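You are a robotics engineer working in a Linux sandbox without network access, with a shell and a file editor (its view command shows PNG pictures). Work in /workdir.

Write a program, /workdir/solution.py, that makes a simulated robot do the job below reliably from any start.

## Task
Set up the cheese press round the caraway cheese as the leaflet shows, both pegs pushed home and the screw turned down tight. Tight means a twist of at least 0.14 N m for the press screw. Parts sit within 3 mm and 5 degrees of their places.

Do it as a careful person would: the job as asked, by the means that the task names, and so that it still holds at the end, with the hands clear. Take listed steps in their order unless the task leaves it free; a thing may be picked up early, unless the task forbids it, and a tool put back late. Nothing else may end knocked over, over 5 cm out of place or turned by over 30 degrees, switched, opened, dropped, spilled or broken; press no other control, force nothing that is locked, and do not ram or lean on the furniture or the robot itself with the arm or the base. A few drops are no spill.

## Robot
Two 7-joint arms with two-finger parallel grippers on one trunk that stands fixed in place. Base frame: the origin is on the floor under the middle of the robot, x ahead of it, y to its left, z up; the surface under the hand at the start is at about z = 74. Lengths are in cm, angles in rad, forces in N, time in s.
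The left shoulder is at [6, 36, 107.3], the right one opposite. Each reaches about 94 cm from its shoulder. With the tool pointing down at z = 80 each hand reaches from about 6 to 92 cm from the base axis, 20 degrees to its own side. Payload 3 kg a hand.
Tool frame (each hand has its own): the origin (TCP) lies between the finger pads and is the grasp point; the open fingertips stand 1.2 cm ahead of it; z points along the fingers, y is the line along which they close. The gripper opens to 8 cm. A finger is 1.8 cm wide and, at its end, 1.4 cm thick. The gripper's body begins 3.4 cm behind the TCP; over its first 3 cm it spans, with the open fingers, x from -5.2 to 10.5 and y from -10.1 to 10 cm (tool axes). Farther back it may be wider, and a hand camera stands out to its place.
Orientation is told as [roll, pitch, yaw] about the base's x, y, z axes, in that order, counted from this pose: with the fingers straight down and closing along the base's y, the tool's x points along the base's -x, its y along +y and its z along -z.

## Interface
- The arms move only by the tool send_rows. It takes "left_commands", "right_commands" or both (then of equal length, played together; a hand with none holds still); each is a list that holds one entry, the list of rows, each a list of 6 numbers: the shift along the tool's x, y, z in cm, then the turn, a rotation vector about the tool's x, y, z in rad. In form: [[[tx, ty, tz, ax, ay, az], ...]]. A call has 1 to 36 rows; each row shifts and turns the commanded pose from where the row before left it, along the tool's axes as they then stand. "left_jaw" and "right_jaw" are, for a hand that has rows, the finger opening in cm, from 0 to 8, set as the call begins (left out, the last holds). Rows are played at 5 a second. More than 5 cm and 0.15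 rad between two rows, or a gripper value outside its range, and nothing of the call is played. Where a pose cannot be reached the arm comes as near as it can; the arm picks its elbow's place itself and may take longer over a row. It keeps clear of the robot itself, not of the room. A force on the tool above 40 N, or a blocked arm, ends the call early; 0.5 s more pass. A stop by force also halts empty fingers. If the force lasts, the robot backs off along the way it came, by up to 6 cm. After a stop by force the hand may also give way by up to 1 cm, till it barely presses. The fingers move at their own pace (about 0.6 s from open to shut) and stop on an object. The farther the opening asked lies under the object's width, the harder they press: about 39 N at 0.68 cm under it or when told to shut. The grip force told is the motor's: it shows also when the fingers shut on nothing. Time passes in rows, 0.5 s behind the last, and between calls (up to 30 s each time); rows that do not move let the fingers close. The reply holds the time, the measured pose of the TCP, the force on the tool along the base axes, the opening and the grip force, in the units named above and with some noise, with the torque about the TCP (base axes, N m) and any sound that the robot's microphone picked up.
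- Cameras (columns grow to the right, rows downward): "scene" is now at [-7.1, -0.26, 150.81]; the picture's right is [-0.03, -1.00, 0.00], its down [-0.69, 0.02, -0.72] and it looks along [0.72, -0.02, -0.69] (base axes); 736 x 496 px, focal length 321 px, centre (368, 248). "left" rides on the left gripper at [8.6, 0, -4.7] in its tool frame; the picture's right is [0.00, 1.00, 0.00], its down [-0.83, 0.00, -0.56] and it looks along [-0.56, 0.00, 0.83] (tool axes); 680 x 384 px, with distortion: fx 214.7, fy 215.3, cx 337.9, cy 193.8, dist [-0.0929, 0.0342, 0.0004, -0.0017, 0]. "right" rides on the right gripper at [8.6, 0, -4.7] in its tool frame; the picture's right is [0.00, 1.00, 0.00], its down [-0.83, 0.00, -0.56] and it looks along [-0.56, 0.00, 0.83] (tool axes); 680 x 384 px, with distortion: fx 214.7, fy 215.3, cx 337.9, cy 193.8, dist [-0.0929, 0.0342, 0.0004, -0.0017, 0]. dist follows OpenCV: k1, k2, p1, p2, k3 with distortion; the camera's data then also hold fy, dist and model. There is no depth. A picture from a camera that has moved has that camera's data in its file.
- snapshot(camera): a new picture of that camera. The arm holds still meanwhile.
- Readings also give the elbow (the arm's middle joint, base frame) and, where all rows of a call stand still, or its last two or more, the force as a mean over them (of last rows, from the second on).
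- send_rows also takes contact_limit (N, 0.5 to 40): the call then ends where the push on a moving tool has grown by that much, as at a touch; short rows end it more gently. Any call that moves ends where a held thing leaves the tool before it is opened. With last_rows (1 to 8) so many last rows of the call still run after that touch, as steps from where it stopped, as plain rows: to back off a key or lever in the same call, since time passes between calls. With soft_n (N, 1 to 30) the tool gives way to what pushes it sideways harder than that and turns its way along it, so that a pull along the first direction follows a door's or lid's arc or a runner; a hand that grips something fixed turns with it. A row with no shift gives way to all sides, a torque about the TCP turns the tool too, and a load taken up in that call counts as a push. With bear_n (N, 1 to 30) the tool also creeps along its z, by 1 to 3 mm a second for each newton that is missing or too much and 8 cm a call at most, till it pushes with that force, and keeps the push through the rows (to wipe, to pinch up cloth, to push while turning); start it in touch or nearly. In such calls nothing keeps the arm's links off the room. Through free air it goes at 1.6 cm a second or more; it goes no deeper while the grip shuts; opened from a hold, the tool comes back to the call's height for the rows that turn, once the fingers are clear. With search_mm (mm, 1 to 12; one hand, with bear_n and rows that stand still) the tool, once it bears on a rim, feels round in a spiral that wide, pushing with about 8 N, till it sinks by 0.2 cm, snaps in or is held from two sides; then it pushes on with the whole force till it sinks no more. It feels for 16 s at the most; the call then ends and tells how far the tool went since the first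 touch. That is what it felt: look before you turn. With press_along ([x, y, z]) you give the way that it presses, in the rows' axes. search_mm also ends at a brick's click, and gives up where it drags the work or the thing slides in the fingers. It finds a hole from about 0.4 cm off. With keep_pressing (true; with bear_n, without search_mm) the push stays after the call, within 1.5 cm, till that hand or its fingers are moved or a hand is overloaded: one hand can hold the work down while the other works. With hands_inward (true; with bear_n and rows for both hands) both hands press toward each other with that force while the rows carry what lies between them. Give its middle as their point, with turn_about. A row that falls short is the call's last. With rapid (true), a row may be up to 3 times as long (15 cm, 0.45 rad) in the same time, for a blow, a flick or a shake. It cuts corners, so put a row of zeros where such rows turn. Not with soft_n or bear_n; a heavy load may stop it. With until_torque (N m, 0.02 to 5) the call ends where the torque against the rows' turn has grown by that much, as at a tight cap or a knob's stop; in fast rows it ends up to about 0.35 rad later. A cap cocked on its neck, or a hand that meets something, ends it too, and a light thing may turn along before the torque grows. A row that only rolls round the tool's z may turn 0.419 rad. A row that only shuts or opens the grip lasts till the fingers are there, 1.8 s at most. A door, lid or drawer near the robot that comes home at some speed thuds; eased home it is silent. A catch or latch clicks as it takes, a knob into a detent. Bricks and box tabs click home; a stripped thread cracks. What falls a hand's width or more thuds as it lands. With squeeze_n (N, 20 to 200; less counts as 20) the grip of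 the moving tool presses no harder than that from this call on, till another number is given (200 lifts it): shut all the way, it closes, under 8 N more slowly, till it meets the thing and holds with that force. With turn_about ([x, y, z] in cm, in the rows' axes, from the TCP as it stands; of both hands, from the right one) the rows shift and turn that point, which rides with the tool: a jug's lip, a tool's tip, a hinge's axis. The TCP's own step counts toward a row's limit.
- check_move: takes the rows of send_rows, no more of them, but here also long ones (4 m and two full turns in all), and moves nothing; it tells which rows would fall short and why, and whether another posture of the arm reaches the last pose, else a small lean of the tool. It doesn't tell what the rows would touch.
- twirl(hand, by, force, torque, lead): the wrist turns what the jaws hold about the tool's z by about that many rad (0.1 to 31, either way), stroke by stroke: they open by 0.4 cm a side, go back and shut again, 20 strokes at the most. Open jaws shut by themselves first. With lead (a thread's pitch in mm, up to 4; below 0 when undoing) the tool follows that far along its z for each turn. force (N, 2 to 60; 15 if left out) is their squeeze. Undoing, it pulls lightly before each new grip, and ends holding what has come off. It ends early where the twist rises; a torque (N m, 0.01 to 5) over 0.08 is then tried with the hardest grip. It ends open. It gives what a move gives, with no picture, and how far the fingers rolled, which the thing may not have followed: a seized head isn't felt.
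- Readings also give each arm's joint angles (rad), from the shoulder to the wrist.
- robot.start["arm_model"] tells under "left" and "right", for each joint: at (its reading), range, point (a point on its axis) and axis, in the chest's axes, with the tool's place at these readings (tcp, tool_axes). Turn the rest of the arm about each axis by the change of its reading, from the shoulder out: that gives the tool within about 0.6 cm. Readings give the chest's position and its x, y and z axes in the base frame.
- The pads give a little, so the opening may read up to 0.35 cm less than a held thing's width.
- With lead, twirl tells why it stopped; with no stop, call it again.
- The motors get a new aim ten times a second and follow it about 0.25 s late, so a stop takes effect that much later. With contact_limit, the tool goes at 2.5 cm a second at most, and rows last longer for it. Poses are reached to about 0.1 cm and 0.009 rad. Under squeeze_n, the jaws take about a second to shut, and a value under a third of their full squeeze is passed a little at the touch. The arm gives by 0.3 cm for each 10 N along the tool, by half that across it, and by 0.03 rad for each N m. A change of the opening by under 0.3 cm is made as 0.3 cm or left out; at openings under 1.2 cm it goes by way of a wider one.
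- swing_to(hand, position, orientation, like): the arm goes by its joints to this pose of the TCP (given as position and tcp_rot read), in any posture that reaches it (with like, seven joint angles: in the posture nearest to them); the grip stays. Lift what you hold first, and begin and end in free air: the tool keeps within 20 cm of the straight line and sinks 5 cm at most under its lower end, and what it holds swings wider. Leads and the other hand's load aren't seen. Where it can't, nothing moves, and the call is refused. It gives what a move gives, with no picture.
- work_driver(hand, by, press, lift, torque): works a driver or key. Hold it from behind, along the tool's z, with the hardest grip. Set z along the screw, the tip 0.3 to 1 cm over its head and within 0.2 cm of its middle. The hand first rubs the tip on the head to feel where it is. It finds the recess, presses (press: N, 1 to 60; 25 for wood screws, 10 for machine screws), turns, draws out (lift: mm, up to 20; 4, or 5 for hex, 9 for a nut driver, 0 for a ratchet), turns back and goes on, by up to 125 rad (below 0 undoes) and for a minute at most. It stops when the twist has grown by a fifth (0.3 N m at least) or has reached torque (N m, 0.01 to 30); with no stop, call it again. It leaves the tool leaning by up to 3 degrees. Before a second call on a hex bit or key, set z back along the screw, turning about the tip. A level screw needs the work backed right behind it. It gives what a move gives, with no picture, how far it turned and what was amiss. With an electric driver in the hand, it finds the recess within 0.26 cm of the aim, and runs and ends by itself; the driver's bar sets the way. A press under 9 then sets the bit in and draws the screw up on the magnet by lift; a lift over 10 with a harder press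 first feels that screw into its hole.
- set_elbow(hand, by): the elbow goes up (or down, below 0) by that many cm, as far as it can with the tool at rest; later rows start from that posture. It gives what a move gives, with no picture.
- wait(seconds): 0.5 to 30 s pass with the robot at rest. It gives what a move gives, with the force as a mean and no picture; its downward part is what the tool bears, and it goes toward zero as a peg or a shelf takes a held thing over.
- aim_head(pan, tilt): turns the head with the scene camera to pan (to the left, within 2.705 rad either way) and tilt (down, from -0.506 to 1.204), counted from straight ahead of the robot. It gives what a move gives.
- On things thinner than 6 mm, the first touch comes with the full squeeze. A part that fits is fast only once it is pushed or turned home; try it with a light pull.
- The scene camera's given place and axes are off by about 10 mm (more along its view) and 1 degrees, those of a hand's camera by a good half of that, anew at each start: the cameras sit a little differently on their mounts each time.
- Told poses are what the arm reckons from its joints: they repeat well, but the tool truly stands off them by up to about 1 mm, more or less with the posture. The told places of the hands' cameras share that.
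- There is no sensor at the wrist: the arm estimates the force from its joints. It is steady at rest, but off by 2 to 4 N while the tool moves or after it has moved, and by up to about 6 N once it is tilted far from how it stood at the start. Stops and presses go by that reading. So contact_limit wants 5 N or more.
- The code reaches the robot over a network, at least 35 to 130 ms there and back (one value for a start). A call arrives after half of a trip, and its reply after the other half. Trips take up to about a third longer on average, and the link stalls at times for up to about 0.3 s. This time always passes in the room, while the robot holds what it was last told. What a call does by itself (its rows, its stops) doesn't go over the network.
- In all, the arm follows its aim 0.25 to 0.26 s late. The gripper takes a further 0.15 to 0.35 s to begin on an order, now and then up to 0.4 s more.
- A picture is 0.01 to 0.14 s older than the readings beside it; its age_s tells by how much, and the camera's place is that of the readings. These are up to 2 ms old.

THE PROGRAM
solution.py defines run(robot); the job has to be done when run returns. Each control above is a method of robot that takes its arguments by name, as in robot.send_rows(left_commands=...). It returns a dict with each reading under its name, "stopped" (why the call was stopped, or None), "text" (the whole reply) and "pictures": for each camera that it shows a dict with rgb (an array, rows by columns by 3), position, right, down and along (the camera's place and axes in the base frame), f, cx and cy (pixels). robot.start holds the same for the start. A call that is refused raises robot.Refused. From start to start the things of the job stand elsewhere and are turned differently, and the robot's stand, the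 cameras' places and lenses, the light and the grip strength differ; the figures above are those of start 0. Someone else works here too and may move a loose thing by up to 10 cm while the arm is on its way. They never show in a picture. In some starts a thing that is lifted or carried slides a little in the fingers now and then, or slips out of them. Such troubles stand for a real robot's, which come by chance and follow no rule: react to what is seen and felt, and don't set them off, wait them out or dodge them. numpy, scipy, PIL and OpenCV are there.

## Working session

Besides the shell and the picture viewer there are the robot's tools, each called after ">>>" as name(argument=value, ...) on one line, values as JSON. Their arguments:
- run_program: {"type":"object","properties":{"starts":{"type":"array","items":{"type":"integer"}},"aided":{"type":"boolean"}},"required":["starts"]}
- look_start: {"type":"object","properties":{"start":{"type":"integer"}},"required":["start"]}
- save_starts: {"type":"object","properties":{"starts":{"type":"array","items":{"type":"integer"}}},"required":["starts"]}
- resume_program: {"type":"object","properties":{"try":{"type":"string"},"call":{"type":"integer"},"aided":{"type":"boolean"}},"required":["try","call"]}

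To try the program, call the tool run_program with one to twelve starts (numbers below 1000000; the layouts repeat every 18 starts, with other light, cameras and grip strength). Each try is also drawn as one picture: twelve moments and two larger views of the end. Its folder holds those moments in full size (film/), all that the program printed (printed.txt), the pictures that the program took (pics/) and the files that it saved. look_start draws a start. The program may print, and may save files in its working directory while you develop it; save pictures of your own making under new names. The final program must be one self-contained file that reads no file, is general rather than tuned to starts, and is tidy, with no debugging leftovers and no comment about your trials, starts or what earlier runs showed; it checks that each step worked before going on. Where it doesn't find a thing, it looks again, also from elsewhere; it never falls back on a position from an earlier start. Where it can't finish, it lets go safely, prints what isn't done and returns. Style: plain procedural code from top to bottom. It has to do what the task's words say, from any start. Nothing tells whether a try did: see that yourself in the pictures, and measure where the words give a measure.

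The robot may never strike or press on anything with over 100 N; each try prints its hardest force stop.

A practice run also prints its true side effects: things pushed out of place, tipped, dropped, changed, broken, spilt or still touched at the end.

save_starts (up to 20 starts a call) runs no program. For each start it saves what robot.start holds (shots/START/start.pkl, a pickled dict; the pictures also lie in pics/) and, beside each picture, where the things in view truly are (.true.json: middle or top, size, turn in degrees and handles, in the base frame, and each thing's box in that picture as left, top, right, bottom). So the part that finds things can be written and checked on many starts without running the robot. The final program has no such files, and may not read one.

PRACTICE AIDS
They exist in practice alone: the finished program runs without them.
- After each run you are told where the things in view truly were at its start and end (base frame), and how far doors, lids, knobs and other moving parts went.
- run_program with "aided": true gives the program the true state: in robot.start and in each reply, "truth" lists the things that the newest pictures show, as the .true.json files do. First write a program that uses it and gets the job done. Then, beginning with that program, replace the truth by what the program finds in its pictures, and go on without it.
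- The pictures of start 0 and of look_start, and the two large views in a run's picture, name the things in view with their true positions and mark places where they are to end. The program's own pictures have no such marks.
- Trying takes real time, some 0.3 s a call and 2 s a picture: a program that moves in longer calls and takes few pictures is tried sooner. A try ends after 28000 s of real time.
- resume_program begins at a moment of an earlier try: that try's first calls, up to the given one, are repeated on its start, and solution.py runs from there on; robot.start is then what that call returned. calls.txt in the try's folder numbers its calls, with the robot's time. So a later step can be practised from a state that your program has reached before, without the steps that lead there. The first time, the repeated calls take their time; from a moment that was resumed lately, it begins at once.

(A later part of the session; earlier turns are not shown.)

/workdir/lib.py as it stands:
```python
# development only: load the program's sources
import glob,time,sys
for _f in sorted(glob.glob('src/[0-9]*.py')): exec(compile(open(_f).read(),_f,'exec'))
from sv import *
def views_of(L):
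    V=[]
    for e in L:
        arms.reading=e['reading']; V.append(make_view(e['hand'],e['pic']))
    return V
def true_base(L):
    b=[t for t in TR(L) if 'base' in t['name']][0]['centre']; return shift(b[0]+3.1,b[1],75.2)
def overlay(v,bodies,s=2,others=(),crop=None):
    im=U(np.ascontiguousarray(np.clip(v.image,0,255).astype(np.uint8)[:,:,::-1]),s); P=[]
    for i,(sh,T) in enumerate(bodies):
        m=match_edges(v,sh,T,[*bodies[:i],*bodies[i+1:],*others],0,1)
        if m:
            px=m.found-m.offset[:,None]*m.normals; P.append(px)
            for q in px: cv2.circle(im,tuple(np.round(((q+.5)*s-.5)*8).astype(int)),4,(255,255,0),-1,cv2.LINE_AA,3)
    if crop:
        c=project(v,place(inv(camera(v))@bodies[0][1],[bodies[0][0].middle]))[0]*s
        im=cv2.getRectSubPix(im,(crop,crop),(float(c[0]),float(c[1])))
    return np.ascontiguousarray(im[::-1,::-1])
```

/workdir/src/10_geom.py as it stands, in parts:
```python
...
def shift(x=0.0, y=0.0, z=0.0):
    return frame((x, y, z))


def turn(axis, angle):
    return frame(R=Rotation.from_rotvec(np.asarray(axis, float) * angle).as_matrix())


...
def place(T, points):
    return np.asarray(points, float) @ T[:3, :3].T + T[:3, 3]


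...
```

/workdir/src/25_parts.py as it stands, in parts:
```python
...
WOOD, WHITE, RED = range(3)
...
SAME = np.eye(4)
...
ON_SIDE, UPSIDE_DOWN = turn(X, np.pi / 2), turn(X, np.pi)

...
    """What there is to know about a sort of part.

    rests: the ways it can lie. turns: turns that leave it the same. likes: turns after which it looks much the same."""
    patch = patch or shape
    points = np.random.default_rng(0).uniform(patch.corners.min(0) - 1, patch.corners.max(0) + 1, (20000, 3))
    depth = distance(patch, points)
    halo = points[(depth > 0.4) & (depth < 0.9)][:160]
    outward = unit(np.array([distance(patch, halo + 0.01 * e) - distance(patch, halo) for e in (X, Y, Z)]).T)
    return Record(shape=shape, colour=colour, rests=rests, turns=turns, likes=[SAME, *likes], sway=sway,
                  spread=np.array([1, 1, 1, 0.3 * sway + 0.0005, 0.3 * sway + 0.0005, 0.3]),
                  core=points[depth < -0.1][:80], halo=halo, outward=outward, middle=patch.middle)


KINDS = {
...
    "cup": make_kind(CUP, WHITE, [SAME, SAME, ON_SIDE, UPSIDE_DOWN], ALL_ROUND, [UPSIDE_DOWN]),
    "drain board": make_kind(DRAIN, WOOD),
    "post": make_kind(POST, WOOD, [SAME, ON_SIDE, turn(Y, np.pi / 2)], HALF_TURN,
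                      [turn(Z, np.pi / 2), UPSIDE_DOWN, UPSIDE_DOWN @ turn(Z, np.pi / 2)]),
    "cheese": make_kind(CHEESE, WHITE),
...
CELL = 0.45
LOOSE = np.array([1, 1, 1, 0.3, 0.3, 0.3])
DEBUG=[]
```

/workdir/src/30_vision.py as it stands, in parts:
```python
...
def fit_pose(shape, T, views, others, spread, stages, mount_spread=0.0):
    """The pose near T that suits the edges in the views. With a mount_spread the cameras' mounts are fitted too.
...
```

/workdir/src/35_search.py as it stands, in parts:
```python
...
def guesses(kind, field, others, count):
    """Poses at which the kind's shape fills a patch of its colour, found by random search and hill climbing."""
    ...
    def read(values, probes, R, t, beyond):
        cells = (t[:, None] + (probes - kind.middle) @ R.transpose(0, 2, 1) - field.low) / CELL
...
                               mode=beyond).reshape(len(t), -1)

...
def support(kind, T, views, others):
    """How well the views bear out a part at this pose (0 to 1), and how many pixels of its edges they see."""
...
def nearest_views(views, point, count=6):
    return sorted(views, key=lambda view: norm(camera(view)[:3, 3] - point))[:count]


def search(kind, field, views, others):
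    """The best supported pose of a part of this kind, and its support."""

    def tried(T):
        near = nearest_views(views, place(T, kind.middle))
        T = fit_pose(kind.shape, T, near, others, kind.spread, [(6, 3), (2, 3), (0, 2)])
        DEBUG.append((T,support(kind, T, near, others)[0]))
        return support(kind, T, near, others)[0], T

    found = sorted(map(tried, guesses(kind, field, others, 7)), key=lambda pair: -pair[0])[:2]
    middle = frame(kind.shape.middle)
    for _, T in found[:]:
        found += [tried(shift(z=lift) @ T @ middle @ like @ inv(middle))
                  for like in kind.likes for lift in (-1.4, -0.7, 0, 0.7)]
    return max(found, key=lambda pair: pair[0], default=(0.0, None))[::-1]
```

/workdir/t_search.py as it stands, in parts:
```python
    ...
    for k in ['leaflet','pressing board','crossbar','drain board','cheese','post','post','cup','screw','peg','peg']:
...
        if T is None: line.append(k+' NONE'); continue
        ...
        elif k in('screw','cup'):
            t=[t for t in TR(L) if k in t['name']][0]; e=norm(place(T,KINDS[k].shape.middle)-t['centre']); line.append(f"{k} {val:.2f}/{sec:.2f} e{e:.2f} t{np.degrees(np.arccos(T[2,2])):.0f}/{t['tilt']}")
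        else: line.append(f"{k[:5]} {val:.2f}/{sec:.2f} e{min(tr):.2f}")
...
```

```bash
cd /workdir && python - <<'E'
s=open('src/35_search.py').read()
a=s.index('def search(')
s=s[:a]+'''def tried(kind, T, views, others):
    near = nearest_views(views, place(T, kind.middle))
    T = fit_pose(kind.shape, T, near, others, kind.spread, [(6, 3), (2, 3), (0, 2)])
    return Record(pose=T, support=support(kind, T, near, others)[0])


def best_of(results):
    return max(results, key=lambda result: result.support, default=Record(pose=None, support=0.0))


def polished(kind, T, views, others):
    """Fit from this pose, and from those that are easily taken for it, till nothing better turns up."""
    best, before = tried(kind, T, views, others), -1
    while best.support > before + 0.03:
        before = best.support
        starts = [best.pose @ like for like in kind.likes] + [shift(z=z) @ best.pose for z in (-1.3, -0.6, 0.6)]
        best = best_of([best] + [tried(kind, T, views, others) for T in starts])
    return best


def search(kind, field, views, others):
    """The best supported pose of a part of this kind."""
    found = [tried(kind, T, views, others) for T in guesses(kind, field, others, 7)]
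    found.sort(key=lambda result: -result.support)
    return best_of([polished(kind, result.pose, views, others) for result in found[:3]
                    if result.support > 0.6 * found[0].support])
'''
open('src/35_search.py','w').write(s)
s=open('src/25_parts.py').read()
s=s.replace("likes=[SAME, *likes]","likes=likes")
s=s.replace("ALL_ROUND, [UPSIDE_DOWN]),\n    \"drain","ALL_ROUND,\n                     [about(1.5, axis, a) for axis in (X, Y) for a in (-0.6, 0.6, np.pi)]),\n    \"drain")
s=s.replace("[turn(Z, np.pi / 2), UPSIDE_DOWN, UPSIDE_DOWN @ turn(Z, np.pi / 2)]","[about(5.8, X, np.pi)] + [turn(Z, a * np.pi / 4) for a in (1, 2, 3)]")
s=s.replace("ALL_ROUND, [UPSIDE_DOWN]),","ALL_ROUND, [about(3, X, np.pi)]),")
s=s.replace("make_kind(DRAIN, WOOD)","make_kind(DRAIN, WOOD, likes=[turn(Z, np.pi)])")
s=s.replace("def make_kind(","def about(z, axis, angle):\n    return shift(z=z) @ turn(axis, angle) @ shift(z=-z)\n\n\ndef make_kind(")
s=s.replace("DEBUG=[]\n","").replace("LOOSE = np.array([1, 1, 1, 0.3, 0.3, 0.3])\n","")
open('src/25_parts.py','w').write(s)
s=open('t_search.py').read()
s=s.replace("DEBUG.clear(); T,val=search(KINDS[k],F0 if k=='leaflet' else F,V,others)","r=search(KINDS[k],F0 if k=='leaflet' else F,V,others); T,val=r.pose,r.support")
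import re
s=re.sub(r"        sec=.*\n","",s).replace("/{sec:.2f}","")
open('t_search.py','w').write(s)
E
export OMP_NUM_THREADS=1 OPENBLAS_NUM_THREADS=1; python t_search.py 0 1 2 3 4 5 6 7 8 > /tmp/a & python t_search.py 9 10 11 12 13 14 15 16 17 > /tmp/b; wait; cat /tmp/a /tmp/b | sed 's/ | /|/g' | cut -d'|' -f1,2,6-
```

```text
0 leaf 0.56 [ 16.1 -11.4  -1.   -0. ]|press 0.81 e0.11|post 0.65 e0.12|post 0.64 e0.11|cup 0.83 e0.18 t3/0|screw 0.69 e0.23 t102/103|peg 0.81 e0.11|peg 0.78 e0.20 4s 26s
1 leaf 0.57 [ 17.3 -12.1  -1.    0. ]|press 0.83 e0.07|post 0.60 e0.06|post 0.57 e0.07|cup 0.70 e0.30 t29/24|screw 0.62 e0.06 t2/0|peg 0.79 e0.14|peg 0.71 e0.13 4s 26s
2 leaf 0.57 [15.8 -8.6 -0.9 -0. ]|press 0.68 e0.20|post 0.65 e0.11|post 0.65 e0.10|cup 0.78 e0.19 t23/20|screw 0.70 e0.13 t1/1|peg 0.77 e0.21|peg 0.77 e0.16 4s 26s
3 leaf 0.60 [15.9 -6.2 -1.1 -0. ]|press 0.68 e0.17|post 0.67 e0.13|post 0.60 e0.07|cup 0.79 e0.09 t1/0|screw 0.63 e0.16 t137/137|peg 0.77 e0.20|peg 0.76 e0.14 4s 28s
4 leaf 0.63 [16.9 -9.  -1.2  0. ]|press 0.77 e0.17|post 0.64 e0.19|post 0.62 e0.20|cup 0.80 e0.16 t3/0|screw 0.71 e0.12 t99/103|peg 0.78 e0.28|peg 0.76 e0.25 4s 24s
5 leaf 0.40 [15.5 -4.3 -0.9  0. ]|press 0.73 e0.12|post 0.72 e0.13|post 0.69 e0.11|cup 0.84 e0.11 t1/0|screw 0.72 e0.16 t177/180|peg 0.82 e0.17|peg 0.82 e0.13 4s 27s
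6 leaf 0.61 [16.1 -5.3 -1.1  0. ]|press 0.82 e0.15|post 0.67 e0.17|post 0.63 e0.11|cup 0.84 e0.20 t4/0|screw 0.59 e0.23 t105/103|peg 0.82 e0.11|peg 0.79 e0.18 4s 29s
7 leaf 0.65 [16.8 -8.4 -0.9 -0. ]|press 0.74 e0.14|post 0.65 e0.21|post 0.60 e0.15|cup 0.78 e0.10 t1/0|screw 0.69 e0.22 t104/105|peg 0.78 e0.17|peg 0.74 e0.17 4s 29s
8 leaf 0.64 [14.7 -9.1 -1.8  0. ]|press 0.78 e0.18|post 0.56 e0.24|post 0.56 e0.14|cup 0.79 e0.34 t1/0|screw 0.57 e0.23 t4/0|peg 0.74 e0.13|peg 0.73 e0.06 4s 25s
9 leaf 0.60 [15.8 -9.6 -1.6  0. ]|press 0.79 e0.14|post 0.65 e0.16|post 0.66 e0.20|cup 0.80 e0.13 t4/0|screw 0.68 e0.29 t5/2|peg 0.80 e0.19|peg 0.77 e0.15 4s 25s
10 leaf 0.35 [ 15.2 -11.5  -0.8  -0. ]|press 0.79 e0.15|post 0.65 e0.11|post 0.60 e0.08|cup 0.72 e0.28 t3/0|screw 0.68 e0.19 t102/103|peg 0.77 e0.21|peg 0.76 e0.16 4s 24s
11 leaf 0.72 [17.1 -8.2 -1.   0. ]|press 0.76 e0.07|post 0.68 e0.16|post 0.62 e0.13|cup 0.78 e0.13 t2/0|screw 0.49 e0.19 t102/103|peg 0.78 e0.15|peg 0.77 e0.27 4s 26s
12 leaf 0.43 [ 15.7 -13.   -1.   -0. ]|press 0.76 e0.14|post 0.63 e0.08|post 0.62 e0.09|cup 0.84 e0.12 t1/0|screw 0.57 e0.19 t3/0|peg 0.81 e0.20|peg 0.79 e0.11 4s 26s
13 leaf 0.53 [ 16.2 -15.5  -1.   -0.1]|press 0.74 e0.12|post 0.68 e0.13|post 0.68 e0.10|cup 0.81 e0.07 t1/0|screw 0.80 e0.18 t88/90|peg 0.78 e0.19|peg 0.77 e0.14 4s 24s
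14 leaf 0.32 [ 16.5 -23.6  -1.    0. ]|press 0.77 e0.23|post 0.68 e0.10|post 0.68 e0.12|cup 0.85 e0.09 t2/0|screw 0.67 e0.03 t102/103|peg 0.84 e0.15|peg 0.83 e0.16 4s 24s
15 leaf 0.39 [ 16.5 -17.7  -0.9   0. ]|press 0.72 e0.15|post 0.65 e0.15|post 0.63 e0.10|cup 0.78 e0.14 t4/0|screw 0.66 e0.13 t98/103|peg 0.79 e0.21|peg 0.79 e0.20 4s 25s
16 leaf 0.65 [16.4 -0.5 -1.1 -0.1]|press 0.78 e0.05|post 0.74 e0.10|post 0.72 e0.08|cup 0.83 e0.08 t1/0|screw 0.68 e0.14 t120/116|peg 0.84 e0.14|peg 0.80 e0.19 4s 27s
17 leaf 0.38 [15.2 -5.9 -0.3 -0. ]|press 0.71 e0.16|post 0.68 e0.12|post 0.58 e0.08|cup 0.84 e0.17 t1/0|screw 0.59 e0.24 t4/0|peg 0.79 e0.23|peg 0.74 e0.14 4s 24s
```

```bash
cd /workdir && ls src && cat src/10_geom.py src/15_robot.py
```

```text
10_geom.py
15_robot.py
20_models.py
25_parts.py
30_vision.py
35_search.py
40_motion.py
old_10_geom.txt
old_30_vision.txt
proto_motion.py
"""Sets up the cheese press: finds the parts with the hand cameras and fits them in the leaflet's order."""
from types import SimpleNamespace as Record

import cv2
import numpy as np
from scipy.ndimage import map_coordinates
from scipy.spatial import ConvexHull
from scipy.spatial.transform import Rotation

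# ---------------------------------------------------------------- poses (4 x 4, cm)

X, Y, Z = np.eye(3)
norm = np.linalg.norm


def frame(t=(0, 0, 0), R=None):
    T = np.eye(4)
    T[:3, 3] = t
    if R is not None:
        T[:3, :3] = R
    return T


def shift(x=0.0, y=0.0, z=0.0):
    return frame((x, y, z))


def turn(axis, angle):
    return frame(R=Rotation.from_rotvec(np.asarray(axis, float) * angle).as_matrix())


def twist(d):
    return frame(d[:3], Rotation.from_rotvec(d[3:]).as_matrix())


def untwist(T):
    return np.r_[T[:3, 3], Rotation.from_matrix(T[:3, :3]).as_rotvec()]


def inv(T):
    return frame(-T[:3, :3].T @ T[:3, 3], T[:3, :3].T)


def place(T, points):
    return np.asarray(points, float) @ T[:3, :3].T + T[:3, 3]


def unit(v):
    return v / np.maximum(norm(v, axis=-1, keepdims=True), 1e-9)


def angle_between(a, b):
    return float(np.arccos(np.clip(unit(a) @ unit(b), -1, 1)))


def heading(v):
    return float(np.arctan2(v[1], v[0]))


def wrap(angle):
    return (angle + np.pi) % (2 * np.pi) - np.pi


# ---------------------------------------------------------------- shapes


def box(x0, x1, y0, y1, z0, z1):
    return np.array([[x, y, z] for x in (x0, x1) for y in (y0, y1) for z in (z0, z1)], float)


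def circle(radius, z, x=0.0, y=0.0, sides=24):
    a = np.arange(sides) * 2 * np.pi / sides
    return np.c_[x + radius * np.cos(a), y + radius * np.sin(a), np.full(sides, z)]


def oblong(half_x, half_y, z, x=0.0, y=0.0):
    return np.array([[x + a * half_x, y + b * half_y, z] for a, b in ((1, 1), (-1, 1), (-1, -1), (1, -1))])


def lathe(profile, x=0.0, y=0.0):
    return np.vstack([circle(r, z, x, y) for r, z in profile])


def thinned(points, spacing):
    return points[np.unique(np.round(points / spacing), axis=0, return_index=True)[1]]


def make_shape(solids, rims=(), spacing=0.2):
    """A body of convex solids, with its edges sampled. Rims are further edges, each (loop, face normal)."""
    edges, planes = [], []
    for corners in solids:
        hull = ConvexHull(corners)
        planes.append(np.unique(hull.equations.round(5), axis=0))
        for i, neighbours in enumerate(hull.neighbors):
            for k, j in enumerate(neighbours):
                n1, n2 = hull.equations[i, :3], hull.equations[j, :3]
                if j > i and n1 @ n2 < 0.9999:
                    edges.append((*corners[np.delete(hull.simplices[i], k)], n1, n2, n1 @ n2 < 0.6))
    for loop, normal in rims:
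        edges += [(a, b, normal, normal, True) for a, b in zip(loop, np.roll(loop, 1, 0))]
    samples = []
    for a, b, n1, n2, sharp in edges:
        count = max(1, int(norm(b - a) / spacing))
        samples += [(a + (b - a) * (i + 0.5) / count, (b - a) / count, n1, n2, sharp) for i in range(count)]
    points, along, n1, n2, sharp = map(np.array, zip(*samples))
    corners = np.vstack(solids)
    middle = (corners.min(0) + corners.max(0)) / 2
    return Record(planes=planes, points=points, along=unit(along), lengths=norm(along, axis=1), n1=n1, n2=n2,
                  sharp=sharp, corners=corners, middle=middle, radius=norm(corners - middle, axis=1).max(),
                  probes=thinned(np.vstack([corners, points]), 0.5))


def distance(shape, points):
    """Signed distance of points, given in the shape's frame; too short rather than too long."""
    return np.min([(points @ p[:, :3].T + p[:, 3]).max(1) for p in shape.planes], axis=0)


def within(points, bodies, margin):
    """Which points lie inside one of the bodies, each a (shape, pose) grown by margin."""
    inside = np.zeros(len(points), bool)
    for shape, T in bodies:
        local = place(inv(T), points)
        near = np.flatnonzero(norm(local - shape.middle, axis=1) < shape.radius + margin)
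        inside[near] |= distance(shape, local[near]) < margin
    return inside


def gap(moving, standing, enough=1.5):
    """Least distance between two groups of (shape, pose), told up to enough."""
    for shape, T in moving:
        for other, U in standing:
            there = inv(U) @ T
            if distance(other, place(there, [shape.middle]))[0] - shape.radius < enough:
                enough = min(enough, distance(other, place(there, shape.probes)).min(),
                             distance(shape, place(inv(there), other.probes)).min())
    return enough


# ---------------------------------------------------------------- the robot

HANDS = ("left", "right")
DOWN = frame(R=np.diag([-1.0, 1.0, -1.0]))
SHOULDER = {"left": np.array([6, 36, 107.3]), "right": np.array([6, -36, 107.3])}
ARM_LENGTH, FLANGE, WRIST_OFFSET = 71.9, 21.0, 8.8
MID_SPIN, HALF_SPIN = {"left": -0.785, "right": 0.785}, 2.86
PARKED = {"left": shift(40, 38, 103) @ DOWN, "right": shift(40, -38, 103) @ DOWN}
MOUNT = shift(8.6, 0, -4.7) @ turn(Y, -0.596) @ turn(Z, np.pi / 2)

arms = Record(robot=None, reading=None, mount={}, balance={})
```

```bash
cd /workdir && cat src/20_models.py src/25_parts.py
```

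```text
def rounded(radius, height, edge):
    return [(radius - edge, 0), (radius - 0.3 * edge, 0.3 * edge), (radius, edge), (radius, height - edge),
            (radius - 0.3 * edge, height - 0.3 * edge), (radius - edge, height)]


# Tool frame. A finger's pad lies in y = 0.
FINGER = make_shape([box(-0.95, 0.95, 0, 1.45, -1.0, 1.2),
                     np.vstack([oblong(1.0, 0.7, -0.8, 0, 0.8), oblong(1.2, 1.0, -2.6, 0, 1.7),
                                oblong(1.2, 1.3, -3.5, 0, 1.5)])])
PALM = make_shape([box(-3.2, 3.2, -10.2, 10.2, -10, -3.4), box(-5.3, -3, -1.9, 1.9, -9.3, -5.3),
                   np.vstack([box(3, 11.8, -2.3, 2.3, -10, -7.2), box(9.8, 10.5, -2.3, 2.3, -7, -5.3)]),
                   box(-5, 5, -5, 5, -24, -10)], spacing=0.5)

# Each part's frame has its origin at its lower end; the part goes into its seat along -z.
BASE = make_shape([box(-3.6, 3.58, -11, 11, 0, 5.19), box(-9.79, -3.6, -11, 11, 0, 1.56),
                   *[lathe([(0.35, 5.19), (0.35, 5.75), (0.15, 6.0)], 0, y) for y in (5.2, -5.2)]],
                  [(oblong(0.73, 0.96, 5.19, 0, y), Z) for y in (8, -8)]
                  + [(circle(r, 2.08, -6.73), Z) for r in (2.33, 2.77)])
CUP = make_shape([lathe([(2.13, 0), (2.51, 3.03)])])
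DRAIN = make_shape([box(-2.89, 2.89, -6.2, 6.2, 0, 1.17), box(-4.98, -2.89, -0.99, 0.99, 0, 0.93)],
                   [(circle(0.46, 1.17, 0, y), Z) for y in (5.2, -5.2)])
POST = make_shape([box(-0.63, 0.63, -0.87, 0.87, 0, 2.5), box(-1.17, 1.17, -1.17, 1.17, 2.5, 9.1),
                   box(-0.63, 0.63, -0.87, 0.87, 9.1, 12.78)],
                  [(circle(0.43, s * 0.63, 0, 11.38)[:, [2, 0, 1]], s * X) for s in (1, -1)])
CHEESE = make_shape([np.vstack([lathe(rounded(1.3, 3.4, 0.52), s * x, y)
                                for s in (1, -1) for x, y in ((1.55, 3.4), (0.165, -3.4))])])
LID = make_shape([box(-2.89, 2.89, -10.4, 10.4, 0, 1.17)], [(oblong(1.34, 1.34, 1.17, 0, y), Z) for y in (8, -8)])
BAR = make_shape([box(-1.79, 1.79, -10.4, 10.4, 0, 1.77)],
                 [(oblong(0.74, 0.98, 1.77, 0, y), Z) for y in (8, -8)] + [(circle(0.81, 1.77), Z)])
PEG = make_shape([lathe([(0.145, 0), (0.385, 0.5), (0.385, 4.41)]), lathe([(0.695, 4.41), (0.695, 6)])])
SCREW = make_shape([lathe([(0.7, 0), (0.7, 2.6)]), lathe([(1.19, 2.6), (1.19, 3.2)]),
                    np.vstack([box(-2.5, 2.5, -0.35, 0.35, 3.55, 4.85), box(-2.15, 2.15, -0.7, 0.7, 3.55, 4.85),
                               box(-2.15, 2.15, -0.35, 0.35, 3.2, 5.2)])])

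# The work board with its rack, and the table, in the frame of the base that is held on it.
BOARD = make_shape([box(-15, 13, -35, 35, -1.2, 0), box(6, 10, -32.5, -14, 0, 2.6),
                    box(-10.8, 4.6, -12, 12, 0, 0.7)], spacing=0.5)
TABLE = make_shape([box(-45, 30, -60, 60, -9, -1.2)], spacing=50)
LEAFLET = make_shape([np.vstack([oblong(10, 21, 0, 10), oblong(3.3, 21, 26.5, 16.7)])], spacing=0.5)

# Colours as they look when the base's wood is balanced to BASE_COLOUR. The last group is the background.
WOOD, WHITE, RED = range(3)
BASE_COLOUR = np.array([180, 132, 80])
PALETTE = [[(175, 130, 82), (124, 86, 47), (212, 175, 124), (205, 190, 135), (84, 60, 32)],
           [(215, 200, 175), (235, 232, 225), (114, 108, 107), (95, 87, 77)],
           [(138, 81, 66), (135, 66, 46), (90, 40, 28)],
           [(70, 48, 35), (89, 69, 59), (105, 88, 82), (120, 135, 110), (70, 84, 62), (28, 22, 18)]]

SAME = np.eye(4)
HALF_TURN = [SAME, turn(Z, np.pi)]
ALL_ROUND = [turn(Z, a) for a in np.arange(24) * np.pi / 12]
ON_SIDE, UPSIDE_DOWN = turn(X, np.pi / 2), turn(X, np.pi)


def about(z, axis, angle):
    return shift(z=z) @ turn(axis, angle) @ shift(z=-z)


def make_kind(shape, colour, rests=(SAME,), turns=(SAME,), likes=(), sway=1.0, patch=None):
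    """What there is to know about a sort of part.

    rests: the ways it can lie. turns: turns that leave it the same. likes: turns after which it looks much the same."""
    patch = patch or shape
    points = np.random.default_rng(0).uniform(patch.corners.min(0) - 1, patch.corners.max(0) + 1, (20000, 3))
    depth = distance(patch, points)
    halo = points[(depth > 0.4) & (depth < 0.9)][:160]
    outward = unit(np.array([distance(patch, halo + 0.01 * e) - distance(patch, halo) for e in (X, Y, Z)]).T)
    return Record(shape=shape, colour=colour, rests=rests, turns=turns, likes=likes, sway=sway,
                  spread=np.array([1, 1, 1, 0.3 * sway + 0.0005, 0.3 * sway + 0.0005, 0.3]),
                  core=points[depth < -0.1][:80], halo=halo, outward=outward, middle=patch.middle)


KINDS = {
    "base": make_kind(BASE, WOOD, sway=0),
    "leaflet": make_kind(LEAFLET, WHITE, sway=0, patch=make_shape([box(0.2, 1.4, -21, 21, 0, 0.8)])),
    "cup": make_kind(CUP, WHITE, [SAME, SAME, ON_SIDE, UPSIDE_DOWN], ALL_ROUND,
                     [about(1.5, axis, a) for axis in (X, Y) for a in (-0.6, 0.6, np.pi)]),
    "drain board": make_kind(DRAIN, WOOD, likes=[turn(Z, np.pi)]),
    "post": make_kind(POST, WOOD, [SAME, ON_SIDE, turn(Y, np.pi / 2)], HALF_TURN,
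                      [about(5.8, X, np.pi)] + [turn(Z, a * np.pi / 4) for a in (1, 2, 3)]),
    "cheese": make_kind(CHEESE, WHITE),
    "pressing board": make_kind(LID, WOOD, turns=HALF_TURN),
    "crossbar": make_kind(BAR, WOOD, turns=HALF_TURN),
    "peg": make_kind(PEG, RED, [ON_SIDE], ALL_ROUND, [about(3, X, np.pi)]),
    "screw": make_kind(SCREW, RED, [SAME, turn(X, 1.8), UPSIDE_DOWN], HALF_TURN),
}

CELL = 0.45
```

```bash
cd /workdir && cat src/30_vision.py src/35_search.py src/40_motion.py
```

```text
# ---------------------------------------------------------------- pictures and edges


def make_view(hand, picture):
    image = cv2.GaussianBlur(picture["rgb"].astype(np.float32), (0, 0), 0.7)
    return Record(hand=hand, tool=tool(hand), fingers=fingers_at(tool(hand), opening(hand)), image=image,
                  focal=np.array([picture["f"], picture["fy"]]), centre=np.array([picture["cx"], picture["cy"]]),
                  dist=picture["dist"], colours=None)


def fingers_at(T, width):
    return [(FINGER, T @ turn(Z, side) @ shift(y=width / 2)) for side in (0, np.pi)]


def camera(view):
    return view.tool @ arms.mount[view.hand]


def project(view, points):
    """Pixels of points given in the camera's own frame."""
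    x, y = np.clip(points[:, :2] / np.maximum(points[:, 2:], 1e-3), -4, 4).T
    k1, k2, p1, p2, k3 = view.dist
    r2 = x * x + y * y
    gain = 1 + r2 * (k1 + r2 * (k2 + r2 * k3))
    return view.centre + view.focal * np.c_[x * gain + 2 * p1 * x * y + p2 * (r2 + 2 * x * x),
                                            y * gain + p1 * (r2 + 2 * y * y) + 2 * p2 * x * y]


def in_picture(view, pixels):
    return np.all((pixels > 3) & (pixels < np.array(view.image.shape[1::-1]) - 4), axis=1)


def hidden(eye, points, bodies, slack):
    """Which points lie behind or inside one of the bodies, each a (shape, pose) shrunk by slack."""
    covered = np.zeros(len(points), bool)
    for shape, T in bodies:
        local = place(inv(T), points)
        rays = place(inv(T), eye) - local
        nearest = np.clip(((shape.middle - local) * rays).sum(1) / (rays * rays).sum(1), 0, 1)
        near = np.flatnonzero(norm(local + nearest[:, None] * rays - shape.middle, axis=1) < shape.radius - slack)
        for planes in shape.planes if len(near) else ():
            depth = local[near] @ planes[:, :3].T + planes[:, 3] + slack
            rate = rays[near] @ planes[:, :3].T + 1e-9
            enter = np.where(rate < 0, -depth / rate, 0).max(1, initial=0)
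            leave = np.where(rate > 0, -depth / rate, 1).min(1, initial=1)
            covered[near] |= enter < leave
    return covered


def in_sight(view, points, bodies):
    """Which points are in the picture with neither the fingers nor one of the bodies before them."""
    T = camera(view)
    local = place(inv(T), points)
    seen = in_picture(view, project(view, local)) & (local[:, 2] > 2)
    seen[seen] = ~(hidden(T[:3, 3], points[seen], bodies, 0.04) | hidden(T[:3, 3], points[seen], view.fingers, -0.15))
    return seen


def sample(image, pixels):
    pixels = pixels.astype(np.float32)
    return cv2.remap(image, pixels[..., 0], pixels[..., 1], cv2.INTER_LINEAR, borderMode=cv2.BORDER_REPLICATE)


def match_edges(view, shape, T, others, sweep, reach):
    """Pair the visible edge samples with edges in the picture: shifted by up to sweep pixels as a whole,
    and then by up to reach pixels each."""
    to_camera = inv(camera(view)) @ T
    sight = unit(inv(to_camera)[:3, 3] - shape.points)
    f1, f2 = (shape.n1 * sight).sum(1), (shape.n2 * sight).sum(1)
    index = np.flatnonzero(np.where(shape.sharp, np.maximum(f1, f2) > 0.3, f1 * f2 < 0))
    index = index[in_sight(view, place(T, shape.points[index]), [(shape, T), *others])]
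    if len(index) < 5:
        return None
    points = shape.points[index]
    pixels = project(view, place(to_camera, points))
    along = project(view, place(to_camera, points + 0.01 * shape.along[index])) - pixels
    length = np.minimum(100 * norm(along, axis=1) * shape.lengths[index], 4)
    along = unit(along)
    normals = along[:, ::-1] * [1, -1]

    offsets = np.arange(-sweep - reach - 1.5, sweep + reach + 1.6, 0.5)
    line = pixels[:, None] + offsets[:, None] * normals[:, None]
    profile = sum(sample(view.image, line + k * along[:, None]) for k in (-1, 0, 1)) / 3
    slope = norm(profile[:, 2:] - profile[:, :-2], axis=2)
    rows, offsets = np.arange(len(points)), offsets[1:-1]

    shifts = np.mgrid[-sweep:sweep + 1, -sweep:sweep + 1].reshape(2, -1).T
    shifts = shifts[norm(shifts, axis=1) <= sweep]
    votes = np.sqrt(slope)[rows, np.round(2 * (shifts @ normals.T - offsets[0])).astype(int)] @ length
    expected = normals @ shifts[np.argmax(votes * (1 - 0.1 * norm(shifts, axis=1) / (sweep + 1)))]

    away = (offsets[1:-1] - expected[:, None]) / reach
    peak = (slope[:, 1:-1] >= slope[:, :-2]) & (slope[:, 1:-1] >= slope[:, 2:]) & (np.abs(away) <= 1)
    merit = peak * np.sqrt(slope[:, 1:-1]) * np.exp(-0.8 * away ** 2)
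    best = merit.argmax(1) + 1
    before, top, after = slope[rows, best - 1], slope[rows, best], slope[rows, best + 1]
    offset = offsets[best] + 0.25 * np.clip((before - after) / np.minimum(before - 2 * top + after, -1e-6), -2, 2)
    return Record(view=view, index=index, points=points, normals=normals, found=pixels + offset[:, None] * normals, offset=offset,
                  length=length, strength=np.clip((top - 3) / 12, 0, 1) * (merit.max(1) > 0))


def fit_pose(shape, T, views, others, spread, stages, mount_spread=0.0):
    """The pose near T that suits the edges in the views. With a mount_spread the cameras' mounts are fitted too.

    The spread tells how far the pose may be off along and about its own axes, at the shape's middle."""
    centre = frame(shape.middle)
    prior = [T @ centre, MOUNT, MOUNT] if mount_spread else [T @ centre]
    stiffness = np.r_[spread, np.tile(mount_spread * np.repeat([1, 0.02], 3), len(prior) - 1)] ** -2.0
    for sweep, reach in stages:
        matches = [m for m in (match_edges(v, shape, T, others, sweep, reach) for v in views) if m]
        for scale in (sweep + reach, reach, reach / 2, reach / 3):
            now = [T @ centre, *(arms.mount[hand] for hand in HANDS)]
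            H = np.diag(stiffness)
            g = stiffness * np.concatenate([untwist(inv(a) @ b) for a, b in zip(prior, now)])
            for m in matches:
                to_camera = inv(camera(m.view)) @ T
                local = place(to_camera, m.points)
                pixels = project(m.view, local)
                misfit = ((pixels - m.found) * m.normals).sum(1)
                rate = np.array([((project(m.view, local + 1e-3 * e) - pixels) * m.normals).sum(1)
                                 for e in (X, Y, Z)]).T / 1e-3
                own = rate @ to_camera[:3, :3]
                J = np.hstack([own, np.cross(m.points - shape.middle, own)]
                              + [np.c_[-rate, np.cross(rate, local)] * (hand == m.view.hand)
                                 for hand in HANDS[:len(prior) - 1]])
                weight = 0.3 * m.strength * m.length / (1 + (misfit / scale) ** 2)
                H += J.T @ (J * weight[:, None])
                g += J.T @ (weight * misfit)
            step = -np.linalg.solve(H, g).reshape(-1, 6)
            T = T @ centre @ twist(step[0]) @ inv(centre)
            for hand, d in zip(HANDS, step[1:]):
                arms.mount[hand] = arms.mount[hand] @ twist(d)
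    return T


# ---------------------------------------------------------------- colours and the search for parts


def tones(rgb):
    return np.log(np.asarray(rgb, np.float32) + 8) @ np.array([[20, 0, 0.8], [-20, -20, 0.8], [0, 20, 0.8]], np.float32)


def colours(view):
    """For each pixel, how surely it is wood, white or red, and whether it is clear of the fingers."""
    if view.colours is None:
        pixels = tones(view.image * arms.balance[view.hand])
        apart = np.dstack([np.min([((pixels - t) ** 2).sum(2) for t in tones(group)], axis=0) for group in PALETTE])
        share = np.exp(apart.min(2, keepdims=True) - apart)
        view.colours = np.dstack([share[..., :3] / share.sum(2, keepdims=True), np.ones_like(share[..., 0])])
        for shape, T in view.fingers:
            outline = cv2.convexHull(project(view, place(inv(camera(view)) @ T, shape.corners)).astype(np.int32))
            cv2.fillConvexPoly(view.colours, outline, (0, 0, 0, 0))
    return view.colours


def colour_field(views, low, high):
    """For each cell of the space between low and high, the share of the views that see each colour there."""
    cells = np.mgrid[tuple(slice(a, b, CELL) for a, b in zip(low, high))].astype(np.float32)
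    points = cells.reshape(3, -1).T
    total = np.zeros((len(points), 4), np.float32)
    for view in views:
        local = place(inv(camera(view)), points)
        pixels = project(view, local)
        seen = np.flatnonzero(in_picture(view, pixels) & (local[:, 2] > 2))
        u, v = (pixels[seen] + 0.5).astype(int).T
        total[seen] += colours(view)[v, u] * (30 / norm(local[seen], axis=1, keepdims=True)) ** 4
    share = total[:, :3] / (total[:, 3:] + 0.03)
    return Record(low=np.array(low), points=points, share=share, size=cells.shape[1:])


def guesses(kind, field, others, count):
    """Poses at which the kind's shape fills a patch of its colour, found by random search and hill climbing."""
    share = field.share[:, kind.colour] ** 2
    unclaimed, seeds = share.copy(), np.flatnonzero(share > 0.1)
    unclaimed[seeds[within(field.points[seeds], [body for body in others if body[0] is not BOARD], 0.3)]] = 0
    chance = unclaimed[seeds] ** 2 * within(field.points[seeds] - 1.8 * Z, others, 0)
    if not chance.any():
        return []
    random = np.random.default_rng(1)

    def read(values, probes, R, t, beyond):
        cells = (t[:, None] + (probes - kind.middle) @ R.transpose(0, 2, 1) - field.low) / CELL
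        return map_coordinates(values.reshape(field.size), cells.reshape(-1, 3).T, order=1,
                               mode=beyond).reshape(len(t), -1)

    def score(R, t):
        sideways = (1 - (R[:, 2] @ kind.outward.T) ** 2) ** 2
        return (read(unclaimed, kind.core, R, t, "constant").mean(1)
                - 0.7 * np.average(read(share, kind.halo, R, t, "nearest"), 1, sideways))

    def shaken(R, spread):
        return Rotation.from_rotvec(random.normal(size=(len(R), 3)) * spread).as_matrix() @ R

    rests = np.array([rest[:3, :3] for rest in kind.rests])
    R = shaken(rests[random.integers(len(rests), size=10000)], [0, 0, 9])
    core = (kind.core - kind.middle) @ R.transpose(0, 2, 1)
    low_points = core[np.arange(len(R)), (core[..., 2] + 1.5 * random.normal(size=core.shape[:2])).argmin(1)]
    t = field.points[random.choice(seeds, len(R), p=chance / chance.sum())] - low_points
    order = np.argsort(-score(R, t))
    best = order[np.sort(np.unique(np.round(t[order] / 1.5), axis=0, return_index=True)[1])][:150]
    R, t = R[best], t[best]
    value = score(R, t)
    for stride in np.geomspace(0.9, 0.1, 120):
        new_R = shaken(R, stride / kind.shape.radius * np.array([kind.sway, kind.sway, 1.5]))
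        new_t = t + stride * random.normal(size=t.shape) * 0.6
        new_value = score(new_R, new_t)
        better = new_value > value
        R[better], t[better], value[better] = new_R[better], new_t[better], new_value[better]
    found = []
    for i in np.argsort(-value):
        T = frame(t[i], R[i]) @ frame(-kind.middle)
        if value[i] > 0.4 * value.max() and len(found) < count and all(apart(kind, T, U) > 1.2 for U in found) and sum(norm(place(U, kind.middle) - t[i]) < 4 for U in found) < 3:
            found.append(T)
    return found


def apart(kind, T, U):
    """How far the corners of a part lie apart at two poses, at most."""
    corners = kind.shape.corners
    return min(norm(place(T @ S, corners) - place(U, corners), axis=1).max() for S in kind.turns)


def support(kind, T, views, others):
    """How well the views bear out a part at this pose (0 to 1), and how many pixels of its edges they see."""
    agreed = seen = coloured = 0.0
    core = place(T, kind.core)
    for view in views:
        match = match_edges(view, kind.shape, T, others, 0, 2.5)
        inside = core[in_sight(view, core, others)]
        if match and len(inside):
            u, v = (project(view, place(inv(camera(view)), inside)) + 0.5).astype(int).T
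            seen += match.length.sum()
            agreed += match.length @ (match.strength * np.exp(-0.5 * match.offset ** 2))
            coloured += match.length.sum() * colours(view)[v, u, kind.colour].mean()
    return agreed * coloured / max(seen, 1) ** 2, seen


def nearest_views(views, point, count=6):
    return sorted(views, key=lambda view: norm(camera(view)[:3, 3] - point))[:count]


def tried(kind, T, views, others):
    near = nearest_views(views, place(T, kind.middle))
    T = fit_pose(kind.shape, T, near, others, kind.spread, [(6, 3), (2, 3), (0, 2)])
    return Record(pose=T, support=support(kind, T, near, others)[0])


def best_of(results):
    return max(results, key=lambda result: result.support, default=Record(pose=None, support=0.0))


def polished(kind, T, views, others):
    """Fit from this pose, and from those that are easily taken for it, till nothing better turns up."""
    best, before = tried(kind, T, views, others), -1
    while best.support > before + 0.03:
        before = best.support
        starts = [best.pose @ like for like in kind.likes] + [shift(z=z) @ best.pose for z in (-1.3, -0.6, 0.6)]
        best = best_of([best] + [tried(kind, T, views, others) for T in starts])
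    return best


def search(kind, field, views, others):
    """The best supported pose of a part of this kind."""
    found = [tried(kind, T, views, others) for T in guesses(kind, field, others, 7)]
    found.sort(key=lambda result: -result.support)
    return best_of([polished(kind, result.pose, views, others) for result in found[:3]
                    if result.support > 0.6 * found[0].support])


# ---------------------------------------------------------------- arms


def call(control, **arguments):
    reply = getattr(arms.robot, control)(**arguments)
    if "left_position" in reply:
        arms.reading = reply
    return reply


def tool(hand):
    rotation = Rotation.from_euler("xyz", arms.reading[hand + "_tcp_rot"]).as_matrix()
    return frame(arms.reading[hand + "_position"], rotation) @ DOWN


def opening(hand):
    return arms.reading[hand + "_width"]


def posed(hand, position, pointing, spin=0.0):
    """The tool pose whose wrist stands turned by spin from the arm's plane."""
    outward = unit(np.cross(pointing, np.cross(Z, position - FLANGE * pointing - SHOULDER[hand])))
    x = np.sin(spin) * np.cross(pointing, outward) - np.cos(spin) * outward
    return frame(position, np.c_[x, np.cross(pointing, x), pointing])


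def spin_of(hand, T):
    x, y, _ = T[:3, 0] @ posed(hand, T[:3, 3], T[:3, 2])[:3, :3]
    return MID_SPIN[hand] + wrap(-np.arctan2(y, x) - MID_SPIN[hand])


def stretch_left(hand, T):
    wrist = place(posed(hand, T[:3, 3], T[:3, 2]), [WRIST_OFFSET, 0, -FLANGE])
    return ARM_LENGTH - norm(wrist - SHOULDER[hand])


def reach_margin(hand, T):
    """Room to the arm's limits: cm of stretch, or tenths of a radian of wrist spin."""
    return min(stretch_left(hand, T), 10 * (HALF_SPIN - abs(spin_of(hand, T) - MID_SPIN[hand])))


def within_reach(hand, T):
    while stretch_left(hand, T) < 1.0:
        T = frame(0.5 * unit(SHOULDER[hand] - T[:3, 3])) @ T
    return T


def path(hand, a, b, step):
    """Poses from a (left out) to b, turning the way that the wrist allows."""
    spins = spin_of(hand, a), spin_of(hand, b)

    def at(t):
        blend = a + t * (b - a)
        return posed(hand, blend[:3, 3], unit(blend[:3, 2]), spins[0] + t * (spins[1] - spins[0]))

    swing = max(norm(untwist(inv(at(t)) @ at(t + 0.1))[3:]) for t in np.arange(10) / 10)
    count = max(1, int(np.ceil(max(norm(b[:3, 3] - a[:3, 3]) / step, 10 * swing / 0.13))))
    return [at((i + 1) / count) for i in range(count)]


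def rows_through(poses):
    return [untwist(inv(a) @ b).tolist() for a, b in zip(poses, poses[1:])]


def send(hand, rows, jaw=None, **options):
    if jaw is not None:
        options[hand + "_jaw"] = float(np.clip(jaw, 0, 8))
    for first in range(0, len(rows), 36):
        reply = call("send_rows", **{hand + "_commands": [rows[first:first + 36]]}, **options)
        if reply["stopped"]:
            break
    return reply


def move(hand, *goals, step=3.0, **options):
    """Go in straight lines through the goals. True if nothing stopped the hand."""
    poses = [tool(hand)]
    for goal in goals:
        poses += path(hand, poses[-1], goal, step)
    return not send(hand, rows_through(poses), **options)["stopped"]
```

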